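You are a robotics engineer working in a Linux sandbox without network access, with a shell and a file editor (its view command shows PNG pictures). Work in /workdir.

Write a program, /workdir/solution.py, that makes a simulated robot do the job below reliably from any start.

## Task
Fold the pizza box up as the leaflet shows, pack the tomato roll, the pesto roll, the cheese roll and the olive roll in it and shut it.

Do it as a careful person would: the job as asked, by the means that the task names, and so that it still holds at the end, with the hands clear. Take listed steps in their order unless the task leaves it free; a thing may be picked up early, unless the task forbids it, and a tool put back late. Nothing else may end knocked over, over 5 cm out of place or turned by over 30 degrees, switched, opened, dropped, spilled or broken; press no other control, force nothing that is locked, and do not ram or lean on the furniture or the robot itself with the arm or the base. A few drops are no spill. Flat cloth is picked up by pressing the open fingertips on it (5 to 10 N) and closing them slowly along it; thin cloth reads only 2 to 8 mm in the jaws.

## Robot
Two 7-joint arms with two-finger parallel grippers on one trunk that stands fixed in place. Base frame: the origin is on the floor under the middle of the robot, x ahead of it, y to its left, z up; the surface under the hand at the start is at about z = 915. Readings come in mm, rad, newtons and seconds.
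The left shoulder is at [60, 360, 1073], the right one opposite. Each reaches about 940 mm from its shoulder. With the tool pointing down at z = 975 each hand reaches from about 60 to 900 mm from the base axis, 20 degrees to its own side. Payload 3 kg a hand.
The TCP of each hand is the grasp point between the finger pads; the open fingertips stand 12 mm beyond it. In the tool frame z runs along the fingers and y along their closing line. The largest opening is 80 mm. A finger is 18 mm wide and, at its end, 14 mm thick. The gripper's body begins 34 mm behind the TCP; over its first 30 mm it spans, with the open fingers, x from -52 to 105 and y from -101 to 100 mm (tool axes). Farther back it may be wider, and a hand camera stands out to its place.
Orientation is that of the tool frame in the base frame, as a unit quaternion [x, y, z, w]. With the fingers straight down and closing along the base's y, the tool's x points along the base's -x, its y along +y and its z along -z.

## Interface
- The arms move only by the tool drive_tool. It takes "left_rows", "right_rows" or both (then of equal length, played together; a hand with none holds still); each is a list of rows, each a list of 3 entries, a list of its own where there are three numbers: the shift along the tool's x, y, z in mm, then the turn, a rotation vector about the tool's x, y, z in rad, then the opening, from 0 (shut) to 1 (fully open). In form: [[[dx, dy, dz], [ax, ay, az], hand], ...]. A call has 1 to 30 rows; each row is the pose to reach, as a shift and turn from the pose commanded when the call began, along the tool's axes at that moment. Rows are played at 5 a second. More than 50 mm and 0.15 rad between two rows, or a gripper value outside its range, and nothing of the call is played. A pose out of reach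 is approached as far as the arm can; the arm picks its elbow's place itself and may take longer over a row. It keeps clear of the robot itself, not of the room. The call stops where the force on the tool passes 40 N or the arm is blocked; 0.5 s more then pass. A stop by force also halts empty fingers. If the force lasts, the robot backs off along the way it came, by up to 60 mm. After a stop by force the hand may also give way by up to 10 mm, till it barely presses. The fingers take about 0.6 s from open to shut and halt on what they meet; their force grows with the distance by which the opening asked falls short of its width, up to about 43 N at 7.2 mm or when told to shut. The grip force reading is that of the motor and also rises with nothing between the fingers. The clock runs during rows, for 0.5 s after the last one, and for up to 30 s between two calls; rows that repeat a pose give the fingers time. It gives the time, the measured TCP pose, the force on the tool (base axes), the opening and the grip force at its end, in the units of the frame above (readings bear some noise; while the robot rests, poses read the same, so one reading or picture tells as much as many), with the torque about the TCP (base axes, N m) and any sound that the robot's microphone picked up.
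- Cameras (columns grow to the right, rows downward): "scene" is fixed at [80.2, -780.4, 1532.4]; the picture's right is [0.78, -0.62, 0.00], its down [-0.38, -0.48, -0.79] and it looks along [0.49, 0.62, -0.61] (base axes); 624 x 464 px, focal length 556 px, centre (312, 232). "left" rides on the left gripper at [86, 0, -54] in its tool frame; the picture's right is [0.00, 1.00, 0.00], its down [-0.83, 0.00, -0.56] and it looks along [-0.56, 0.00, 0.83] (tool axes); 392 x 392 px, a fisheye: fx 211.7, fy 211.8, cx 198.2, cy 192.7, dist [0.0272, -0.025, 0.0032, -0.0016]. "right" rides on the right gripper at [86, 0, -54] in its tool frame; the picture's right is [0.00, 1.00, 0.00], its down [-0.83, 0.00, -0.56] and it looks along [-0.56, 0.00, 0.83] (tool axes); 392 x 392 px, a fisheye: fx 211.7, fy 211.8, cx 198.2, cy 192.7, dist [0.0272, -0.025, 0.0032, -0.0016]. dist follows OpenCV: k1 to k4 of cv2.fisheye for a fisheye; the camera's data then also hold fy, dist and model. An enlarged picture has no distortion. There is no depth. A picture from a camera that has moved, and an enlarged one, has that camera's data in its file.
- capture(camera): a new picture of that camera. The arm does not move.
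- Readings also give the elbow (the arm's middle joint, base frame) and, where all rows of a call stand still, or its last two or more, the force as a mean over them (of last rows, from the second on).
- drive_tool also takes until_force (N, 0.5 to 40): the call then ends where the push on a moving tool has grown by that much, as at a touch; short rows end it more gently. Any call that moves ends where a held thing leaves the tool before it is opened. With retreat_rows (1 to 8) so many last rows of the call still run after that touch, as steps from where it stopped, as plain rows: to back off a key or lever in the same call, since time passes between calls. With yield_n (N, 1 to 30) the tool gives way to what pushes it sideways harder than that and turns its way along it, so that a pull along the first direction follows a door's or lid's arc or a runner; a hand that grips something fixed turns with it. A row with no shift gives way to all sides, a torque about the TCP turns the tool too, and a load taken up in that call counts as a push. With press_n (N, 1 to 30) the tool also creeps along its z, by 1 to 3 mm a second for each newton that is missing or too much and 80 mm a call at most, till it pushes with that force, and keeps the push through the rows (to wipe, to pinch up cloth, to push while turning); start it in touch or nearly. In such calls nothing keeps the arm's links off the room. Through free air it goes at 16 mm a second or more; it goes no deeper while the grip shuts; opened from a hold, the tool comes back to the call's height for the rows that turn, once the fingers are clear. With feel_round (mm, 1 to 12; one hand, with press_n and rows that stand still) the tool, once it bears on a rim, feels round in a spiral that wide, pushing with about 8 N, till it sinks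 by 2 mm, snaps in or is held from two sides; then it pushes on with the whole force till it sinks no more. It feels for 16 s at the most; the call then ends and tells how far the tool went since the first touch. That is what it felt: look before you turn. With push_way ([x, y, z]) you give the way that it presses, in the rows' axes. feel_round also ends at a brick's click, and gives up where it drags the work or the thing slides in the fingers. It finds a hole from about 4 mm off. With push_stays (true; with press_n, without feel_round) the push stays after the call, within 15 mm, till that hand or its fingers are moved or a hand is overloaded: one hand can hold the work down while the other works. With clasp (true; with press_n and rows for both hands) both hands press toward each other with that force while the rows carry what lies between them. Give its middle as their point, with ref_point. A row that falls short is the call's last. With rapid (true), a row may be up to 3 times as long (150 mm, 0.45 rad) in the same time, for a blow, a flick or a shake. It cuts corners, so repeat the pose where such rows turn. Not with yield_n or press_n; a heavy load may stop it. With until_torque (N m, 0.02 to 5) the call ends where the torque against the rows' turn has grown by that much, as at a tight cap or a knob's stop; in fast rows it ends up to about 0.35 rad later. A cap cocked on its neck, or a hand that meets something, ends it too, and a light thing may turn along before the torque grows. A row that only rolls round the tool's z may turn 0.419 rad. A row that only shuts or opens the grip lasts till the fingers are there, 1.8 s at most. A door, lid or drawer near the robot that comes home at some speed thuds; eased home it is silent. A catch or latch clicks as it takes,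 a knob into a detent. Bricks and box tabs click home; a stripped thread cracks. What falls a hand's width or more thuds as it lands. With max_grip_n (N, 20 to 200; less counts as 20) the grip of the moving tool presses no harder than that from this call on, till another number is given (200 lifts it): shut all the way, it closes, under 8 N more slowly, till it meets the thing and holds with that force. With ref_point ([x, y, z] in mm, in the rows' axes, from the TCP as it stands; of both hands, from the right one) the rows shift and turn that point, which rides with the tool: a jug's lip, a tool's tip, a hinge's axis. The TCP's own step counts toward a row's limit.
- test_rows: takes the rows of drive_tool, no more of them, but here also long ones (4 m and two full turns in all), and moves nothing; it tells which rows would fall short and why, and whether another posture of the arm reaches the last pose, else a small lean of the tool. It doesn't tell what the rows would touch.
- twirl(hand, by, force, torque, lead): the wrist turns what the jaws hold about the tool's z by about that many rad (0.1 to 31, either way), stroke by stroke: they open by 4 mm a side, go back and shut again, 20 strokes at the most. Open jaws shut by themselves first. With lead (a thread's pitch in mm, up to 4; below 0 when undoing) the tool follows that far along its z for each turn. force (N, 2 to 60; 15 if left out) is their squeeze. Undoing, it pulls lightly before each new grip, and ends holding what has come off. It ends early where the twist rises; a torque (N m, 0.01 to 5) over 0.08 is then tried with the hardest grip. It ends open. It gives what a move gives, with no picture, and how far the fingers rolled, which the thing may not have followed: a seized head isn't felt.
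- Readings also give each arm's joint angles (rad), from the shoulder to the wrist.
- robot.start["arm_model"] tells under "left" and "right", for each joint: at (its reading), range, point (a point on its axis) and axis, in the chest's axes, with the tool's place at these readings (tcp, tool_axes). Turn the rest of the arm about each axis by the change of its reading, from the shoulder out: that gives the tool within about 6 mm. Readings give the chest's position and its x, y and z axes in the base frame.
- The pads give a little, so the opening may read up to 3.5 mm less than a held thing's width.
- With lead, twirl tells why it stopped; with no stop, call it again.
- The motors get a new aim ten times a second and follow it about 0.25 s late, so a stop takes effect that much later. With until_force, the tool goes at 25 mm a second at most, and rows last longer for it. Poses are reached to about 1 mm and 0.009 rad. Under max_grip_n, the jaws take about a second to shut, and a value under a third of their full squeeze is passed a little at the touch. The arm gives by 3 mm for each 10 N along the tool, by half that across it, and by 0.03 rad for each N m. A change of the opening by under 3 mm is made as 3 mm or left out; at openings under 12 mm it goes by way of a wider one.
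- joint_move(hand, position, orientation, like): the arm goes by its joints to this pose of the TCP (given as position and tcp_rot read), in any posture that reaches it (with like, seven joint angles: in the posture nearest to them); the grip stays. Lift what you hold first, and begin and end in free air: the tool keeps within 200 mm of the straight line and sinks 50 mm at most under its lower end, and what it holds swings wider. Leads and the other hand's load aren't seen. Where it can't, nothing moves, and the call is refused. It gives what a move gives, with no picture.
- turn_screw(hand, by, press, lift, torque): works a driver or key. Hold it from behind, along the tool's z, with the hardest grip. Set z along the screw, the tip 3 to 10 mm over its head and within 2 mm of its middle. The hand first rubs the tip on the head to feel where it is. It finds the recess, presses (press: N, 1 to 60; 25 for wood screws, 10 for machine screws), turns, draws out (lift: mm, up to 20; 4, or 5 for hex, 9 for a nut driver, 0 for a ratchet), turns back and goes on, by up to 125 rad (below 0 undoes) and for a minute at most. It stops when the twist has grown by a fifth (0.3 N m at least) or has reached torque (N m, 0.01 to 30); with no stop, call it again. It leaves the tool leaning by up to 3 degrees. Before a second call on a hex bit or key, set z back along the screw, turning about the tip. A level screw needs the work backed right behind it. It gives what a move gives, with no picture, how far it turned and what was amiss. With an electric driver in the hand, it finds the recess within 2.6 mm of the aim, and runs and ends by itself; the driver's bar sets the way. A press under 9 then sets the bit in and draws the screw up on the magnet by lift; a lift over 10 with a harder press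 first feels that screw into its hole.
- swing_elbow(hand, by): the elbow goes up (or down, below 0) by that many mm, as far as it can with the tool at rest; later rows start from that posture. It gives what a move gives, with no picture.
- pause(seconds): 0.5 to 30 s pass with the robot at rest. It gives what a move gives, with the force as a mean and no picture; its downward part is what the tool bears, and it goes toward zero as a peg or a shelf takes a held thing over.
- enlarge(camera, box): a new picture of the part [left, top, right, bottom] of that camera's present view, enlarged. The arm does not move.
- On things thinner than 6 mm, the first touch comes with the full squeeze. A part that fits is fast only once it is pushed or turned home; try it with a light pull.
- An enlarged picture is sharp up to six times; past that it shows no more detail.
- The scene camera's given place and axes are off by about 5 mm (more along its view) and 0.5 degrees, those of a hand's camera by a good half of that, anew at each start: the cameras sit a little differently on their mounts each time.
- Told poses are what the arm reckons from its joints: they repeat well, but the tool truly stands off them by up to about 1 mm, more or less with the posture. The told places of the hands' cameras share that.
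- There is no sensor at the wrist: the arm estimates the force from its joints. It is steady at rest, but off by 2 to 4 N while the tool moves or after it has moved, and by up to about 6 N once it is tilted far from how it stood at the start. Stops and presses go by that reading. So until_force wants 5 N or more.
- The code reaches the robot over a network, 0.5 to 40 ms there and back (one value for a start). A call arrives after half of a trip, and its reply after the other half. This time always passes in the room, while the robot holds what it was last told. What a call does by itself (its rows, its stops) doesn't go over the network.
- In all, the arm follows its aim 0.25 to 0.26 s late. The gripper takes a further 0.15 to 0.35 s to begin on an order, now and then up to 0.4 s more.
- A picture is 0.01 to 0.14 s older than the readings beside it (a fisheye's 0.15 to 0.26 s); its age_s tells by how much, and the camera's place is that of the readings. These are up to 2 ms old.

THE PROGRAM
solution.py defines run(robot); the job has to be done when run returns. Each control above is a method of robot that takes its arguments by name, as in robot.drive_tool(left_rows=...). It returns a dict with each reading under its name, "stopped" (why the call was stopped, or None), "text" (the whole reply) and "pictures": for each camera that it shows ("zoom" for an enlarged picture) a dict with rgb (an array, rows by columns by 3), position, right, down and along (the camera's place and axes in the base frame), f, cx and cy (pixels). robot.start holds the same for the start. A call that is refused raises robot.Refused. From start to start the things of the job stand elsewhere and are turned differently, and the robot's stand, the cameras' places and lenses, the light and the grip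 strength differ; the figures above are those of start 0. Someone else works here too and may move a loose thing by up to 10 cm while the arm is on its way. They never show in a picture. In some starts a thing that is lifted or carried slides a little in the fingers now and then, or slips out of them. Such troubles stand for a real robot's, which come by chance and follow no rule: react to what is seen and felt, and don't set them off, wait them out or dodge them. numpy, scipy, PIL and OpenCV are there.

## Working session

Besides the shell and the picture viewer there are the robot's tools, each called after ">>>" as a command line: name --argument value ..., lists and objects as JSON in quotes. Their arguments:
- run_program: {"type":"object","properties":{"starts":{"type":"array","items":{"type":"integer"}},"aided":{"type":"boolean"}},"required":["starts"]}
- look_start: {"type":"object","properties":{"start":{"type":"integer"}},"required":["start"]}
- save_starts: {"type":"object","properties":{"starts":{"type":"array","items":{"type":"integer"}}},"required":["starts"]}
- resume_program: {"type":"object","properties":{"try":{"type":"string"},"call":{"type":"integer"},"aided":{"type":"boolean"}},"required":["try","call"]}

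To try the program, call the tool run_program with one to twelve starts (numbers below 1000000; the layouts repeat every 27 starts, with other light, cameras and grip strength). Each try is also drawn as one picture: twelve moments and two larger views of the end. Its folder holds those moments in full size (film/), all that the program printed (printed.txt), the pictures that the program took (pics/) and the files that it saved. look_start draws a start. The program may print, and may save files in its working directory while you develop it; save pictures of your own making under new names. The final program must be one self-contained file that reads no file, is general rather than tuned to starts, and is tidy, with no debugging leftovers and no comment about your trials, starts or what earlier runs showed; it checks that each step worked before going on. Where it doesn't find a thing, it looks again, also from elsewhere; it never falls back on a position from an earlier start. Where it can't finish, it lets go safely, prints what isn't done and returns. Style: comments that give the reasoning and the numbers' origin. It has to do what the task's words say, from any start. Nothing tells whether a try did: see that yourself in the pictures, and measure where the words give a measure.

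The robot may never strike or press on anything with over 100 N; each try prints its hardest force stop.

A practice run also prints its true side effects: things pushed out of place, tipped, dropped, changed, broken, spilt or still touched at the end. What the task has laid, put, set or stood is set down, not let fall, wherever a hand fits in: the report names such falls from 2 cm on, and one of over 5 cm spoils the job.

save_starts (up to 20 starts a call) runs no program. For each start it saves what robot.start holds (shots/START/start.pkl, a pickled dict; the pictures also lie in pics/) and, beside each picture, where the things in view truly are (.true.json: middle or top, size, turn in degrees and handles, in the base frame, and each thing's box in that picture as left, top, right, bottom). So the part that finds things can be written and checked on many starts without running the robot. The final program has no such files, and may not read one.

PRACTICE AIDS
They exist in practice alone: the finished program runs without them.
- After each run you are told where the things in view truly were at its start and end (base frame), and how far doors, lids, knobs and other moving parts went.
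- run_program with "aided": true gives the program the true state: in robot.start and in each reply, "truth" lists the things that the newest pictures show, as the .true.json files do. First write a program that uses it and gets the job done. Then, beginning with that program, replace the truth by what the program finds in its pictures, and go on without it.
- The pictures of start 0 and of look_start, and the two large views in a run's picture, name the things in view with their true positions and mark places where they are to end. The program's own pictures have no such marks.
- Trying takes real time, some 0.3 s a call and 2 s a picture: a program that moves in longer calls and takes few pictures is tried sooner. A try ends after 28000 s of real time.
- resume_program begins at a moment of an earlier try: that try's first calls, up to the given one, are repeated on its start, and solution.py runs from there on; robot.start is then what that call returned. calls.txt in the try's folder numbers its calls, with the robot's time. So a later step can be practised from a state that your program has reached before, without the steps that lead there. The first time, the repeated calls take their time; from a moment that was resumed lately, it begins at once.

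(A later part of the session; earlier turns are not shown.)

```bash
cd /workdir && cat src/e_job.py
```

```text
# ----------------------------------------------------------------------- poses at the box

NEAR_CREASE = np.array([SIDE, 0, MID])
FAR_CREASE = np.array([-SIDE, 0, MID])
FRONT_CREASE = np.array([0, -END, MID])
BACK_CREASE = np.array([0, END, MID])
BALANCE = 60.0    # v of the flat blank's centre of weight


def side_grip(hand, angle, v, slant, gap, depth=24):
    """The near side, which stands at `angle`, held by its faces `depth` mm from its crease.
    The slant, in the side's own plane, keeps the wrist away from the other hand."""
    u, z = NEAR_CREASE[::2] + depth * ray(angle)
    heading = -90 if hand == "left" else 90
    return Pose([u, v, z], turn(Y, 90 - angle) @ turn(X, slant) @ down(heading), gap)


def far_side_push(angle):
    """Shut fingers behind the far side: first under its edge, then, from upright on, on its face."""
    out, z = NEAR_CREASE[::2] + (47.5 if angle < 90 else 36) * ray(angle) + MID * ray(angle - 90)
    return Pose([-out - HALF, -15, z - 11 * (angle < 90)], down(180), 0)


def ear_axes(s, t, angle):
    """The outer face's normal and the direction of an ear on an upright side."""
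    cos, sin = ray(angle)
    return np.array([s * cos, t * sin, 0]), np.array([-s * sin, t * cos, 0])


def far_ear_push(t, angle, side_angle, off=0):
    """One pad of the open hand on a far ear, low down: pushed high up, the ear would lever the
    side over and jam its own corner on the floor.  The hand turns with it up to 90 degrees."""
    height, heading = 8 + 7 * ray(min(angle, 90))[1], min(angle, 90)
    normal, along = ear_axes(FAR, t, angle)
    root = np.array([-SIDE - height / np.tan(np.radians(side_angle)), t * EAR, height])
    pad = root + 36 * along + (MID + HALF * ray(angle - heading)[1] + off) * normal
    closing = ear_axes(FAR, t, heading)[0]
    lean = turn(np.cross(Z, closing), 9 * (1 - heading / 90))
    return Pose(pad - OPEN / 2 * lean @ closing, lean @ down(90 - t * heading), OPEN)


def near_ear_push(t, angle, side_angle, off=0):
    """The same for a near ear, by the edge of the shut fingers, which leaves the holding hand room."""
    heading = min(angle, 100)
    normal, along = ear_axes(NEAR, t, angle)
    root = np.array([SIDE + 30 / np.tan(np.radians(side_angle)), t * EAR,
                     12 + 7 * ray(min(angle, 90))[1]])
    tip = root + 38 * along + (MID + ray(angle - heading) @ [HALF, 18] + off) * normal
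    return Pose(tip, down(t * heading) @ turn(Y, -8 * max(0, 1 - angle / 70)), 0)


def frontward(angle):
    """(v, z) direction of a panel that has been folded up from the front by `angle`."""
    return ray(angle) * [-1, 1]


def inner_wall_point(bend, distance):
    """(v, z) on the inner wall's outer face, with the front wall upright and the two creases
    above it bent by `bend` together."""
    return (FRONT_CREASE[1:] + WALL * frontward(90) + WALL_TOP * frontward(90 + bend / 2)
            + distance * frontward(90 + bend) + MID * frontward(bend))


FRONT_U = 30.0    # the left hand works the front wall this far off its middle, to spare reach


def front_finger(point, gap, behind):
    """The left hand upright, with the point `behind` the pad of its lid-side finger at (v, z)."""
    return Pose([FRONT_U, point[0] - gap / 2 - behind, point[1]], down(), gap)


def front_grip(gap, z=20):
    """Astride the finished front wall, which is 9 mm thick."""
    return Pose([FRONT_U, -88.5, z], down(), gap)


def hook(out, crease, inner, outer):
    """The open hand astride a crease of the lid that lies `crease` mm along the way `out`.
    `inner` is where the back corner of one fingertip is, on the lid, and `outer` where the pad's
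    corner of the other is, both as (out from the crease, z).  The pads stand proud of the
    fingers, so that the outer one's upper ledge can take an edge along."""
    inner, outer = np.array(inner, float), np.array(outer, float)
    across = unit(outer - inner)
    gap = np.linalg.norm(outer - inner) - FINGER
    distance, z = outer - across * gap / 2
    middle, heading = (240 * Y, -90) if out[0] else (0 * Y, 0)    # of a wing's straight part
    roll = turn(np.cross(out, Z), np.degrees(np.arctan2(across[1], across[0])))
    return Pose(middle + out * (crease + distance) + z * Z, roll @ down(heading), min(OPEN, gap))


def lid_end_hook(angle):
    """The outer pad's ledge under the flap's end, with the back wall and lid raised by `angle`."""
    across = ray(np.interp(angle, [0, 20, 45, 97], [-19, 0, 0, -42]))
    edge = (BACK_CREASE[1:] + np.interp(angle, [45, 97], [248, 240]) * ray(angle)
            + MID * ray(angle - 90))
    outer = edge - np.interp(angle, [55, 80], [18, 0]) * across[::-1] * [-1, 1]
    return hook(Y, 0, outer - (OPEN + FINGER) * across, outer)


def edges_on(point, lean):
    """Both open fingertips side by side, with their lid-side edges (for a lean to the front)
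    or their front edges (for a negative one) at (v, z)."""
    return Pose(np.r_[0, point] - np.sign(lean) * HALF * np.r_[0, ray(lean)],
                turn(X, lean) @ down(90), OPEN)


def behind_lid(angle):
    """Fingertips behind the lid's end, where it rises at `angle` in line with the back wall."""
    return edges_on(BACK_CREASE[1:] + (WALL + LID) * ray(angle) + MID * ray(angle - 90)
                    - 18 * ray(max(angle, 60)), -30)


def on_lid(wall_angle, slope, distance):
    """(v, z) on the lid's outer face; `slope` is 0 for a shut lid and 90 for an upright one."""
    return (BACK_CREASE[1:] + WALL * ray(wall_angle) + distance * frontward(slope)
            + MID * frontward(slope + 90))


def in_file(point, lean=30, behind=0):
    """The open fingers one behind the other, leaning back, with the point `behind` the front
    finger's pad at (v, z)."""
    return Pose(np.r_[0, point + (OPEN / 2 + behind) * ray(-lean)], turn(X, -lean) @ down(), OPEN)


# ------------------------------------------------------------------------------- the job

class Job:
    def __init__(self, robot):
        self.robot, self.arms = robot, Arms(robot)
        self.mounts = {hand: np.zeros(6) for hand in SHOULDERS}
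        self.box = None        # the box's frame
        self.angles = {}       # its creases, as far as they are known
        self.counter = None    # a frame on the counter's edge
        self.room = {}         # v in that frame where the free counter ends, at FRONT and BACK
        self.holder = None     # the hand that holds the box

    def move(self, **orders):
        return self.arms.move(self.box, **orders)

    def at(self, hand):
        return self.arms.pose(hand, self.box)

    # -- looking

    def picture(self, hand):
        self.arms.reading = self.robot.capture(camera=hand)
        return View(self.arms.reading["pictures"][hand], self.mounts[hand])

    def overlook(self, hand, u, v, height=270, heading=0):
        """A pose with the camera over (u, v), from where it sees 18 degrees back and 48 ahead,
        or as near to that as the arm reaches."""
        pose = Pose(np.array([u, v, height]) - down(heading) @ CAMERA, down(heading), OPEN)
        while stretch(hand, self.box, pose) > STRETCH[1] - 5:
            pose = pose.shifted(*10 * unit(self.box.from_room(SHOULDERS[hand]) - pose.tip)[:2])
        return pose

    def look(self, hand, pose):
        """A picture from there, once the arm has settled: pictures are a quarter second old."""
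        self.move(**{hand: [pose]}, hold=2)
        view = self.picture(hand)
        self.arms.resync(hand)
        return view

    def fit(self, view, free=(), anywhere=False):
        """Take the box's place from a view, if it shows it well; search if it has moved."""
        def good(fit):
            return fit.share > 0.6 and fit.doubt < 2.5

        fit = fit_box([view], self.box, self.angles, free)
        if anywhere or fit.share < 0.75:
            reach, yaws = (320, span(-176, 180, 4)) if anywhere else (120, span(-32, 32, 4))
            guess = search_box(view, self.box, self.angles, reach, yaws)
            fit = max(fit, fit_box([view], guess, self.angles, free), key=lambda f: f.share)
        self.last_fit = fit
        if good(fit):
            self.box, self.angles = fit.frame, fit.angles
        return good(fit)

    def locate(self, hand, u, v, height=270, heading=0, free=()):
        """Find the box from above (u, v), or else from a little higher or farther out."""
        for du, dz in (0, 0), (-30, 40), (60, 20):
            view = self.look(hand, self.overlook(hand, u + du, v, height + dz, heading))
            if self.fit(view, free):
                return view
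        raise Trouble("the box doesn't show in the shape and place that it should have")

    def gauge(self, view, name, first, last):
        angle, strength = gauge_crease(view, self.box, self.angles, name, span(first, last, 0.5))
        self.last_gauge = name, angle, strength
        return angle

    def calibrate(self, hand, viewpoints):
        """The camera sits some 3 mm off its told place, which is more than the folds allow.
        Views of the flat blank with the hand turned between them tell the two apart."""
        for _ in range(3):
            views = [self.locate(hand, *viewpoint) for viewpoint in viewpoints]
            fit = fit_box(views, self.box, {}, calibrate=True)
            self.last_fit = fit
            if fit.share > 0.8 and np.all(np.abs(fit.mount) < 5 * MOUNT_ERROR):
                self.mounts[hand][:], self.box = fit.mount, fit.frame
                return views
        raise Trouble(f"the {hand} camera's views of the blank don't agree")

    def survey(self):
        """Find the blank, the counter's edge and how much of the counter is free along it."""
        self.box = Frame(*self.arms.aim["right"].tip[:2], 180).moved(-80, 0)
        pictures = self.robot.start["pictures"]
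        if not any(self.fit(View(pictures[h], self.mounts[h]), anywhere=True)
                   for h in ("right", "left")):
            for u, v in (120, 0), (120, 200), (0, 100), (120, -150):
                if self.fit(self.look("right", self.overlook("right", u, v, 320)), anywhere=True):
                    break
            else:
                raise Trouble("no flat pizza box is to be seen")
        if abs(wrap(self.box.yaw - 180)) > 60:
            raise Trouble("the blank doesn't lie with its lid to the right")
        self.calibrate("right", [(70, 30, 280, -10), (0, 170, 280, 80), (90, 130, 280, 0)])
        for u in 130, 220, 310, 60:
            self.counter = find_counter(self.look("right", self.overlook("right", u, 60)), self.box)
            if self.counter:
                return
        raise Trouble("the counter's edge isn't to be seen")

    def measure_room(self, view, way):
        start = self.counter.from_room(self.box.to_room([0, 365 if way == BACK else -207, 0]))[1]
        self.room[way] = free_run(view, self.counter, start, way)

    # -- moving the box about

    def place(self, depth, along):
        """The box square to the counter's edge, its middle `depth` behind it."""
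        return self.counter.moved(-depth, along)

    def best_place(self, front, back, left=(), right=(), depths=(60, 270)):
        """Where along the counter the box has `front` and `back` mm free either side of its
        middle and the hands reach these poses; of such places, the one nearest to the present
        one that has the near wall just on the counter."""
        here = self.counter.from_room(self.box.to_room([0, 0, 0]))[1]
        first = self.room[FRONT] + front
        places = [(depth, along) for depth in span(*depths, 10)
                  for along in span(first, max(first, self.room[BACK] - back), 8)]
        return self.place(*min(places, key=lambda p: abs(p[0] - 90) + 0.7 * abs(p[1] - here) + 20 * (
            strain("left", self.place(*p), left) + strain("right", self.place(*p), right))))

    def slide_to(self, place):
        """The holding hand slides the box there, unless that is no way at all."""
        if np.hypot(place.x - self.box.x, place.y - self.box.y) > 6:
            grip, self.box = self.at(self.holder), place
            self.move(**{self.holder: [grip]}, step=20, swing=0.05)

    def grasp(self, hand, pose, thickness):
        """Shut the fingers and check that card of that thickness is between them."""
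        self.move(**{hand: [pose.opened(0)]}, hold=3)
        if not thickness - 2 < self.arms.width(hand) < thickness + 2.5:
            raise Trouble(f"the {hand} hand has shut to {self.arms.width(hand)} mm on the box")
        self.holder = hand

    def drag_blank(self, u, v):
        """Press on the base and draw it along by (u, v) in the counter's axes.  The fingers
        creep by a third, which is allowed for up to 25 mm."""
        way = self.box.axes.T @ self.counter.axes @ [u, v, 0]
        way *= 1 + min(0.4, 25 / np.linalg.norm(way))
        press = Pose(np.array([0, 20, 4]) - 0.2 * way, down(), OPEN)
        self.move(right=[press.shifted(z=50), press.shifted(z=7)], step=30)
        self.move(right=[press], step=3)
        self.move(right=[press], hold=4, press_n=10, push_stays=True)
        self.move(right=[press.shifted(*way)], step=10, press_n=10)
        self.move(right=[press.shifted(*way).shifted(z=50)])

    def square_blank(self, skew):
        """A pressed blank won't turn, so two fingertips push back the end that is nearer the
        robot.  It then turns about a point on the other side of its centre of weight, at
        158 mm (its radius of gyration) squared over the push's arm."""
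        edge, v, gap = (WING + FLAP, 240, 56) if skew < 0 else (134, -78, 66)
        pivot = np.array([0, BALANCE - 158 ** 2 / (v - BALANCE), 0])
        push = Pose([edge + HALF, v, 0.7], down(), gap)
        self.move(right=[push.shifted(10, z=60), push.shifted(10, z=10)], step=30)
        self.move(right=[push.shifted(10)], step=3)
        self.move(right=[push.turned(Z, -a, pivot) for a in span(0, skew, 2)], step=7)
        end = push.turned(Z, -skew, pivot)
        self.move(right=[end.shifted(5, z=3), end.shifted(5, z=60)], step=30)
        self.box = self.box.moved(0, pivot[1], -skew).moved(0, -pivot[1])

    def bring_to_edge(self):
        """A flat card can't be pinched off the counter, so its near side has to overhang."""
        along = self.counter.from_room(self.box.to_room([0, BALANCE, 0]))[1]
        for _ in range(12):
            view = self.locate("right", 70, 110)
            if self.counter.from_room(view.place()[0])[0] < 5:    # else the counter's front shows
                self.counter = find_counter(view, self.box) or self.counter
            skew = wrap(self.box.yaw - self.counter.yaw)
            square = abs(skew) < 3.5
            # The crease is to be 10 mm out where the left hand grips it; a skew blank stays
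            # farther in till it is turned.
            point, depth = (-65, SIDE - 10) if square else (BALANCE, SIDE - 10 + 1.2 * abs(skew))
            u, v, _ = self.counter.from_room(self.box.to_room([0, point, 0]))
            u, v = -depth - u, along + point - BALANCE - v
            if np.hypot(u, v / 2) > (6 if square else 45):
                self.drag_blank(u, v)
                self.box = Frame(*(self.box[:2] + (self.counter.axes @ [u, v, 0])[:2]), self.box.yaw)
            elif not square:
                self.square_blank(skew)
            else:
                return
        raise Trouble("the blank hasn't come to the counter's edge")

    # -- the sides and their ears

    def take_near_side(self):
        self.measure_room(self.look("right", self.overlook("right", 30, 350)), BACK)
        views = self.calibrate("left", [(70, -90, 250, 15), (20, -170, 250, -70)])
        self.measure_room(views[0], FRONT)
        # Square to the edge, the left forearm would have to be where the trunk is.
        slant = np.clip((-60 - self.box.y) / 6, 0, 28)
        grip = side_grip("left", 0, -65, slant, 28)
        self.move(left=[Pose([180, -200, 200], side_grip("left", 45, 0, slant, 0).axes, 28),
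                        grip.shifted(56)])
        self.locate("right", 70, 130)
        # The right hand holds the far side down, so that the closing fingers can't shove it.
        press = Pose([-100, 95, 6], turn(X, -18) @ down(180), 0)
        self.move(right=[Pose([-40, 110, 150], down(90), 0), press.shifted(z=50), press.shifted(z=9)])
        self.move(right=[press], step=4)
        self.move(right=[press], hold=3, press_n=12, push_stays=True)
        self.move(left=[grip], step=15)
        self.grasp("left", grip, 2 * MID)

    def start_far_side(self):
        """Lift the base to 50 degrees against the pressed far side, which then keeps about 27:
        enough for a fingertip to get under it."""
        grip = self.at("left")

        def lifted(angle, side_angle):
            return grip.turned(-Y, side_angle - angle, NEAR_CREASE).turned(-Y, angle, FAR_CREASE)

        self.move(left=[lifted(a, a) for a in span(5, 50, 5)], step=20, hold=10)
        self.move(left=[lifted(a, max(a, 12)) for a in span(40, 0, 10)], step=30, hold=3)
        self.move(right=[self.at("right").shifted(z=55), Pose([-40, 110, 170], down(90), OPEN)])
        self.angles.update({("side", NEAR): 12, ("side", FAR): 25, ("wing", FAR): 10})
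        view = self.locate("right", 20, 150, 230, 20, free=[("side", FAR)])
        self.gauge(view, ("side", FAR), 0, 50)

    def fold_far_side(self):
        """To 146 degrees, from which it springs back to a little over 80."""
        self.slide_to(self.best_place(214, 365, right=[far_ear_push(FRONT, 0, 84, 16)],
                                      depths=(40, SIDE - 10)))
        start = far_side_push(20).shifted(-10)
        self.move(right=[Pose([-60, 60, 150], down(100), 0), start.shifted(z=80)])
        self.move(right=[start], step=20)
        self.move(right=[far_side_push(a) for a in [*span(20, 60, 6), 68, 76, *span(85, 146, 9)]],
                  step=8, hold=20)
        self.move(right=[far_side_push(a) for a in (120, 100, 85, 70)]
                  + [Pose([-125, -15, 90], down(180), 0), Pose([-60, 60, 170], down(100), OPEN)],
                  step=25)
        self.angles["side", FAR] = 82
        view = self.locate("right", -20, 110, 220, 50, free=[("side", FAR)])
        self.gauge(view, ("side", FAR), 40, 110)

    def fold_ear(self, hand, s, t):
        """To 127 degrees, from which it springs back to about 70."""
        push, side_angle = far_ear_push if s == FAR else near_ear_push, self.angles["side", s]
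        start, end = push(t, 0, side_angle, off=16), push(t, 55, side_angle)
        self.move(**{hand: [start.shifted(z=90), start]})
        self.move(**{hand: [push(t, a, side_angle) for a in span(0, 127.5, 7.5)]},
                  step=14, swing=0.14, hold=12)
        self.move(**{hand: [push(t, a, side_angle) for a in span(113, 55, 14.5)]
                     + [end.shifted(z=80)]}, step=30, swing=0.14)
        self.angles["ear", s, t] = 70

    def fold_far_ears(self):
        for t in FRONT, BACK:
            self.fold_ear("right", FAR, t)
        view = self.locate("right", 0, 100, 220, 30)
        for t in FRONT, BACK:
            self.gauge(view, ("ear", FAR, t), 0, 110)

    def set_near_side(self, *angles, **orders):
        """The holding hand takes the near side through these angles."""
        grip, now = self.at(self.holder), self.angles["side", NEAR]
        self.move(**{self.holder: [grip.turned(-Y, a - now, NEAR_CREASE) for a in angles]}, **orders)
        self.angles["side", NEAR] = angles[-1]

    def fold_near_side(self):
        self.move(right=[self.overlook("right", 30, 260, 230)])
        self.set_near_side(26, 40, 53, 66, step=25)
        self.slide_to(self.best_place(
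            214, 365, left=[near_ear_push(FRONT, a, 80) for a in (0, 70, 127)],
            right=[side_grip("right", 80, 58, -25, 0), side_grip("right", 80, -45, -5, 0),
                   near_ear_push(BACK, 0, 80, 16)]))
        self.set_near_side(78, 89, 100, step=25, hold=8)
        self.set_near_side(90, 80)
        self.locate("right", 70, 170, 230)
        self.fold_ear("right", NEAR, BACK)
        view = self.locate("right", 90, 170, 220)
        self.gauge(view, ("ear", NEAR, BACK), 0, 110)

    def let_go_of_near_side(self):
        """Open wide: the side springs out by 20 degrees and would take the box along."""
        hand, self.holder = self.holder, None
        grip = self.at(hand).opened(56)
        self.move(**{hand: [grip]}, hold=3)
        self.move(**{hand: [grip.shifted(*-50 * grip.axes[:, 2])]})
        self.angles["side", NEAR] = 60

    def hold_near_side(self, v, slant):
        """The right hand's shutting fingers stand the side up at 80 degrees again."""
        grip = side_grip("right", 80, v, slant, 56)
        self.move(right=[grip.shifted(*-60 * grip.axes[:, 2])])
        self.move(right=[grip], step=20)
        self.move(right=[grip.opened(gap) for gap in span(44, 8, 6)])
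        self.grasp("right", grip, 2 * MID)
        self.angles["side", NEAR] = 80

    def look_at_front(self, free=()):
        return self.locate("left", 50, -170, 230, -30, free)

    def fold_last_ear(self):
        self.let_go_of_near_side()
        self.look_at_front([("side", NEAR)])
        self.hold_near_side(58, -25)
        self.look_at_front()
        self.fold_ear("left", NEAR, FRONT)
        view = self.look_at_front()
        for s in NEAR, FAR:
            self.gauge(view, ("ear", s, FRONT), 0, 110)

    # -- the front wall

    def start_front_wall(self):
        """Stand the box on its front wall at 55 degrees; that then keeps about 26.  The pads
        bear only 0.35 N m, so for this the side is held near the front."""
        self.move(left=[self.overlook("left", 60, -400, 300, -60)])
        self.let_go_of_near_side()
        self.hold_near_side(-45, -5)
        grip = self.at("right")
        way = [grip.turned(X, a, FRONT_CREASE).shifted(z=min(1, a / 20)) for a in span(0, 55, 5)]
        self.move(right=way, hold=10)
        self.move(right=way[::-1], step=30)
        self.let_go_of_near_side()
        self.hold_near_side(58, -25)
        self.angles["front"] = 26
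        self.look_at_front(["front"])

    def roll_over(self):
        """Raise the front wall, bend the inner wall over the ears and pinch it down."""
        self.slide_to(self.best_place(150, 365, left=[front_grip(0, 80)],
                                      right=[side_grip("right", 80, 58, -25, 0)]))
        self.look_at_front(["front"])
        gap = 50

        def raising(angle):    # steered by its end, the wall can't overshoot and sweep the ears in
            v, z = FRONT_CREASE[1:] + (WALL + WALL_TOP + INNER) * frontward(angle) - [MID, 11]
            return front_finger((v, max(z, 28)), gap, FINGER)

        def pinching(bend, distance):    # the other finger comes up to the front wall meanwhile
            v, z = inner_wall_point(bend, distance)
            return front_finger((v, z), v + END + 2 + max(0, 120 - bend) / 5, 0)

        start = raising(self.angles["front"]).shifted(v=-14)
        self.move(left=[start.shifted(z=80), start])
        self.move(left=[raising(a) for a in span(self.angles["front"], 74, 6)], step=12)
        self.set_near_side(90)
        self.move(left=[raising(a) for a in (80, 86, 90)], step=12, hold=3)
        self.move(left=[front_finger(inner_wall_point(b, 37 + max(0, b - 60) / 3), gap, FINGER)
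                        for b in span(10, 90, 10)], step=8, hold=1)
        self.roll_end(pinching)

    def roll_end(self, pinching):
        raise Trouble("todo")
```

```bash
cd /workdir && cat dev/lib0.py dev/s3.py; ls runs | tail -30
```

```text
import numpy as np
from scipy.spatial.transform import Rotation as Rot
np.set_printoptions(precision=1,suppress=True,linewidth=200)
def rv(v): return Rot.from_rotvec(v).as_matrix()
def rz(d): return rv([0,0,np.radians(d)])
def ry(d): return rv([0,np.radians(d),0])
def rx(d): return rv([np.radians(d),0,0])
TIP=12.0
_f=open('log.txt','w'); _j=open('joints.txt','w')
def print(*a):
    _f.write(' '.join(str(x) for x in a)+'\n'); _f.flush()

class Quit(Exception): pass
def run(robot):
    try: main(robot)
    except Quit: pass
class Dev:
    def __init__(s,robot):
        s.r=robot; s.last=robot.start; s.T={}; s.n=0
        s.cmd={h:s.meas(h) for h in('left','right')}
        s.op={h:min(1,s.last[h+'_gripper_width']/80) for h in('left','right')}
        s.note(robot.start); s.frame()
    def meas(s,h): return np.array(s.last[h+'_position'],float),Rot.from_quat(s.last[h+'_tcp_rot']).as_matrix()
    def note(s,r):
        if 'left_position' in r:
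            s.last=r; _j.write(repr([s.n]+[list(r[h+k]) for h in('left','right') for k in('_position','_tcp_rot','_joint angles','_elbow')])+'\n'); _j.flush()
        for t in r.get('truth',[]) or []: s.T[t['name']]=t
    def frame(s):
        if 'pizza box' not in s.T: s.look()
        b=s.T['pizza box']; s.c=np.array([b['centre'][0],b['centre'][1],915.0]); s.R=rz(b['yaw'])
    def W(s,p): return s.c+s.R@np.array(p,float)
    def B(s,p): return s.R.T@(np.array(p,float)-s.c)
    def angles(s,r):
        return ' '.join(f"{t['name'][10:].replace('right','R').replace('left','L').replace(' ','_')}={t['now']:.0f}" for t in r.get('truth',[]) if 'now' in t and t['name'].startswith('pizza') and abs(t['now'])>.5)+''.join(f" | box {t['centre']} {t['yaw']} tilt {t['tilt']}" for t in r.get('truth',[]) if t['name']=='pizza box')
    def look(s,cam='scene',tag=''):
        r=s.r.capture(camera=cam); s.n+=1; s.note(r); print('#',s.n,tag,s.angles(r)); return r
    def zoom(s,p,half=110,cam='scene',tag=''):
        C=s.scene; d=s.W(p)-C['position']; z=d@C['along']; x=C['cx']+C['f']*(d@C['right'])/z; y=C['cy']+C['f']*(d@C['down'])/z; k=half*C['f']/z
        r=s.r.enlarge(camera=cam,box=[int(max(0,x-k*1.34)),int(max(0,y-k)),int(min(624,x+k*1.34)),int(min(464,y+k))]); s.n+=1; s.note(r); print('#',s.n,tag,s.angles(r)); return r
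    def pose(s,tip,Rb):
        R=s.R@Rb; return s.W(tip)-TIP*R[:,2],R
    def tip(s,h):
        p,R=s.meas(h); return s.B(p+TIP*R[:,2])
    def sync(s,h): s.cmd[h]=s.meas(h)
    def expand(s,h,way,step,astep):
        p0,R0=s.cmd[h]; o0=s.op[h]; out=[]
        for w in way:
            p,R=s.pose(w[0],w[1]); o=w[2] if len(w)>2 and w[2] is not None else o0
            d=Rot.from_matrix(R0.T@R).as_rotvec()
            n=max(1,int(np.ceil(max(np.linalg.norm(p-p0)/step,np.linalg.norm(d)/astep))))
            t0=p0+TIP*R0[:,2]; t1=p+TIP*R[:,2]
            for i in range(1,n+1):
                Ri=R0@rv(d*i/n); out.append((t0+(t1-t0)*i/n-TIP*Ri[:,2],Ri,o))
            p0,R0,o0=p,R,o
        return out
    def go(s,left=None,right=None,step=40,astep=0.13,tag='',hold=0,ok=False,keep=False,**kw):
        P={h:s.expand(h,w,step,astep) for h,w in(('left',left),('right',right)) if w}
        n=max(len(v) for v in P.values())+hold
        for h in P: P[h]+=[P[h][-1]]*(n-len(P[h]))
        for i in range(0,n,30):
            a={}
            for h in P:
                p0,R0=s.cmd[h]
                a[h+'_rows']=[[(R0.T@(p-p0)).tolist(),Rot.from_matrix(R0.T@R).as_rotvec().tolist(),float(o)] for p,R,o in P[h][i:i+30]]
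            r=s.r.drive_tool(**a,**kw); s.n+=1; s.note(r)
            for h in P:
                p,R,o=P[h][i:i+30][-1]; s.cmd[h]=(p,R); s.op[h]=o
            short='out of reach' in r['text']
            if r['stopped'] or ('press_n' in kw and not keep) or short:
                for h in (('left','right') if r['stopped'] else P): s.sync(h)
            if r['stopped'] or short: break
        extra=[l for l in r['text'].split('\n') if not l.startswith(('left_','right_','t:','chest','left joints','right joints','stopped','stops so far'))]
        print('#',s.n,tag,'t',r['t'],' '.join(f"{h[0].upper()} tip {s.tip(h)} err {s.R.T@(s.meas(h)[0]-s.cmd[h][0])} F {s.R.T@np.array(r[h+'_ft_force'])} w {r[h+'_gripper_width']} g {r[h+'_grip_force']}" for h in P),f"other {np.linalg.norm(r[('left' if 'right' in P else 'right')+'_ft_force']):.0f}",(r['stopped'] or '')[:90],extra or '')
        if short or (r['stopped'] and not ok): s.look(); s.look('left'); s.look('right'); raise Quit
        return r
# tool straight down, its x along the box's +u (towards the robot), turned by a about the vertical
DOWN=np.diag([1.,-1,-1])
def down(a=0): return rz(a)@DOWN
def seat(d):
    d.go(left=[([0,-88.5,d.tip('left')[2]],down(0),.4)],hold=2); d.go(left=[([0,-88.5,70],down(0),.4)])
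    d.go(left=[([0,-86,70],down(0),0),([0,-86,58],down(0),0)],hold=2,step=10)
    d.go(left=[([0,-86,44],down(0),0)],until_force=12,ok=True,tag='seat',step=5); d.look('left')
    d.go(left=[([0,-86,75],down(0),0)]); d.look('left')
def earpinch(d,s):
    R=down(90-17.5*s); S=np.array([s,1,1])
    def q(x,v,op,z=10): return (S*[x,v,z],R,op/80)
    d.go(right=[q(74,122,46,80),q(74,122,46)],step=30)
    d.go(right=[q(74,65,46)],step=8,tag='push'); d.look('right')
    for w,x,v in((36,76,63),(28,77.5,61.5),(22,78,61),(0,78,61)):
        d.go(right=[q(x,v,w)],hold=3,tag=f'pinch {w}'); d.look('right')
    d.go(right=[q(78,61,0)],hold=20,tag='held'); d.look('right')
    d.go(right=[q(74,65,46)],hold=2); d.go(right=[q(74,115,46),q(74,115,46,80)],step=20); d.look('right')
def front(op,z=20,a=0): return ([0,-88.5,z],down(a),op)
def jaw(d2,H,lat,a,b,yaw):
    # a: the outer tip corner of the inner finger, b: the pad corner of the outer finger, both as (out from the crease, z)
    a=np.array(a,float); b=np.array(b,float); L=np.linalg.norm(b-a); e=(b-a)/L; w=L-15; m=b-e*w/2; d3=np.array([d2[0],d2[1],0.])
    return (d3*(H+m[0])+np.array(lat,float)+[0,0,m[1]],rv(np.cross(d3,[0,0,1])*np.arctan2(e[1],e[0]))@down(yaw),min(1,w/80))
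def lead(way,n=1):
    # the jaws get their order n rows before the arm
    return [(w[0],w[1],way[min(i+n,len(way)-1)][2]) for i,w in enumerate(way)]
BK=[0,91.5,1.5]
def tilted(a): return about(front(0),[0,-93,0],rx(a))
def raise_lid(d):
    F=[0,-93,0]; q=jaw((0,1),352,[0,0,0],(-83,39),(7,8),0)
    d.go(left=[about(front(0),F,rx(8))],right=[up(q,120)],step=30,tag='tilt'); d.zoom([0,200,30],220)
    d.go(right=[q],step=25)
    def hook(a):
        rho=np.interp(a,[0,20,45,97],[-19,0,0,-42]); e=cs(rho); b1=np.array([91.5,1.5])+np.interp(a,[45,97],[248,240])*cs(a)+1.5*cs(a-90); b=b1-np.interp(a,[55,80],[18,0])*np.array([-e[1],e[0]])
        return jaw((0,1),0,[0,0,0],b-95*e,b,0)
    d.go(right=[hook(6)],step=8,tag='under'); d.zoom([0,300,30],130)
    d.go(right=[hook(a) for a in(9,12,15,18,21)],left=[about(front(0),F,rx(p)) for p in(7,5,3,1,0)],tag='21'); d.zoom([0,150,60],220)
    d.go(right=[hook(a) for a in(26,32,38,45)],tag='45'); d.look()
    d.go(right=[hook(a) for a in np.arange(52,99,6.5)],tag='97',hold=12); d.zoom([0,50,100],220)
    d.go(right=[hook(a) for a in np.arange(91,44,-6.5)]); d.look()
    d.go(right=[up(hook(45),70)])
def fold(d,d2,H,lat,yaw,end,a0=55):
    J=lambda a,b: jaw(d2,H,lat,a,b,yaw); A=np.array([-67.5,3.]); Z=np.r_[np.array(d2)*H,20]+lat
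    r=np.hypot(*(J((-47,39),(43,8))[0][1:]-[91.5,1.5]))
    def arc(a):
        q=J((-47,39),(43,8)); p=np.array([q[0][0],*(np.array([91.5,1.5])+r*cs(a+8))]); return (p,rx(min(15,a/2))@q[1],1)
    d.go(right=[up(arc(a0),60),arc(a0)],left=[tilted(10)])
    d.go(right=[arc(a) for a in np.arange(a0-10,5,-10)]+[J((-47,39),(43,8))],tag='pushed down',step=25); d.look()
    d.go(right=[J((-65,39),(25,8))],step=6,tag='hooked')
    d.go(left=[tilted(0)],hold=1); d.look()
    d.go(right=[J((-67,28),(25,6)),J((-67.5,16),(25,5)),J((-67.5,8),(25,4)),J((-67.5,4),(25,4))],step=5,tag='flat')
    PR=dict(press_n=20,push_stays=True,keep=True)
    d.go(right=[J((-67.5,4),(25,4))],hold=5,tag='press',**PR); d.look()
    B=np.array([(25,4),(16.5,10),(6.5,16),(-3.5,22),(-13.5,24),(-21.5,20),(-25.5,16)]); T=np.linspace(0,end,int(end*2.5)+1)
    P=np.c_[np.interp(T,range(7),B[:,0]),np.interp(T,range(7),B[:,1])]
    fine=lambda P: [J(A+[0,1],b) for p,q in zip(P,P[1:]) for b in((p+q)/2,q)]
    stair=lambda w: [(x[0],x[1],w[i|1][2]) for i,x in enumerate(w)]
    d.go(right=stair(fine(P)),tag='fold',**PR); d.zoom(Z,120)
    back=P[::-1][:7]
    d.go(right=[J(A+[0,1],P[-1])]*15,tag='held',**PR); d.look()
    d.go(right=stair(fine(back)),tag='back',**PR); d.look()
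    q=J(A+[0,14],back[-1]+[8,12]); q=(q[0],q[1],min(1,q[2]+.2))
    d.go(right=[q]+[about(q,BK,rx(a))[:1]+(rx(min(15,a/2))@q[1],q[2]) for a in(10,20)],step=30); d.sync('right'); d.look()
def at(a):
    p=np.array([91.5,1.5])+221*cs(a)+1.5*cs(a-90)-18*cs(max(a,60)); R=rx(-30)
    return (np.r_[0,p]+9*R@[0,1,0],R@down(90),1)
def reraise(d):
    q=at(21); o=(q[0]+[0,35,-5],q[1],1)
    d.go(right=[up(o,90),o],left=[tilted(15)],step=30); d.go(right=[q],step=10); d.look(); d.go(left=[tilted(0)],hold=1); d.look()
    d.go(right=[at(a) for a in np.arange(27,61,6.5)],tag='60'); d.look()
    d.go(right=[at(a) for a in np.arange(66,99,6.5)],tag='97',hold=12); d.zoom([0,100,100],200)
    d.go(right=[at(a) for a in np.arange(91,44,-6.5)]); q=at(45); d.go(right=[(q[0]+[0,30,0],q[1],1),(q[0]+[0,60,100],q[1],1)]); d.zoom([0,100,100],200)
LC=np.array([91.5,49.5])
def edge(v,z,lean):
    R=rx(lean)@down(90); return (np.array([0,v,z])-9*rx(lean)@[0,1,0],R,1)
def shut(d):
    def on(f):
        R=rx(-30); return (np.r_[0,LC+155*dirn(f)+1.5*dirn(f+90)]+9*R@[0,1,0],R@down(90),1)
    def two(p,lam=30,off=0):
        R=rx(-lam); return (np.r_[0,p]+(40+off)*R@[0,1,0],R@down(0),1)
    def b1(a): return two(np.array([91.5,1.5])+48*cs(a)+64*cs(a+25)+1.5*cs(a-65),off=15)
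    def b2(f,r=64): return two(LC+r*dirn(f)+1.5*dirn(f+90),off=15*(f>30))
    def b3(f):
        lam=13+f; a=np.array([93,32.4]); return two(a+80*dirn(lam),lam)
    d.go(left=[front(.4)],hold=2); d.go(left=[front(.4,90),(np.array([0,-130,130.]),rx(30)@down(45),1),edge(-115,100,60),edge(-110,46,60)]); d.go(left=[edge(-93,46,60)],step=8,tag='stop')
    q=at(21); o=(q[0]+[0,25,0],q[1],1)
    def piv(psi,lam=40,p=(126,112)):
        R=rx(-lam)@down(psi); return (np.r_[0,p]+47.5*R[:,1]*-1*(1-psi/90),R,1)
    d.go(right=[up(o,120),o],step=30); d.go(right=[at(a) for a in np.arange(21,81,6.5)],tag='80',step=25); d.look()
    def low(p): return piv(90,p=p+9*cs(-40))
    def l1(a): return low(np.array([91.5,1.5])+118*cs(a)+1.5*cs(a-90))
    def l2(f): return low(LC+70*dirn(f)+1.5*dirn(f+90))
    d.go(right=[piv(90,p=(138,170)),l1(80),l1(90)],step=15); d.zoom([0,50,100],200)
    d.go(right=[l2(f) for f in np.arange(83,37,-7.5)],step=10,hold=12,tag='prefold'); d.zoom([0,50,100],200)
    q=l1(70); d.go(right=[l2(f) for f in np.arange(45,91,15)]+[q,(q[0]+[0,110,0],q[1],1)],step=20); d.zoom([0,50,100],200)
    q=b1(45); d.go(right=[(q[0]+[0,70,0],q[1],1),q]); d.zoom([0,50,100],200)
    def drop(f): return two((96-69.3,51+64.8*np.tan(np.radians(f))+max(0,13*np.tan(np.radians(f))-7.5)))
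    d.go(right=[b1(a) for a in np.arange(45,91,7.5)],tag='90',step=15); d.zoom([0,0,100],200)
    d.go(right=[b2(f,70) for f in(59,53,47,41)]+[drop(35)],tag='35',step=8); d.zoom([0,0,80],170)
    d.go(right=[drop(f) for f in(29,23,19)]+[b3(17)],tag='17',step=5); d.zoom([0,0,60],150); d.look('left')
    def flap(f,t,r=15): return edge(*(LC+173*dirn(f)+r*dirn(t-90)+1.5*dirn(t)),45)
    d.go(left=[edge(-118,48,60),edge(-118,95,50),edge(-98,100,45)],step=25); d.look('left')
    d.go(left=[flap(17,t) for t in np.arange(58,-6,-7)],step=3,tag='tuck',hold=1); d.zoom([0,-60,60],110); d.look('left')
    d.go(left=[flap(f,-5) for f in np.arange(16,10.4,-.9)],right=[b3(f) for f in np.arange(16,10.4,-.9)],tag='down',hold=1); d.zoom([0,-60,60],110); d.look('left')
    q=flap(10.6,-5); d.go(left=[(q[0]+[0,-20,2],q[1],1)],step=5,tag='off'); d.zoom([0,-60,60],110); d.look('left')
    d.go(left=[edge(-105,115,55),edge(-62,115,55),edge(-62,104,55)],step=20)
    d.go(left=[edge(-62,58,55)],until_force=14,ok=True,step=5,tag='home'); d.zoom([0,0,40],130); d.r.pause(seconds=4); d.look()
    r=b3(11); r=(r[0]+[0,15,5],r[1],1)
    d.go(left=[edge(-62,90,55),edge(-150,200,55)],right=[r,up(r,200)]); d.zoom([0,0,40],130)
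    d.r.pause(seconds=10); d.zoom([0,0,40],130)
019_start0
020_start0
021_start0
022_start0
023_start0
024_start0
025_start0
026_start0
027_start0
028_start0
029_start0
030_start0
031_start0
032_start0
033_start0
034_start0
035_start0
036_start0
037_start0
038_start0
039_start0
040_start0
041_start0
042_start0
043_start0
044_start12
044_start3
044_start6
044_start7
044_start8
```

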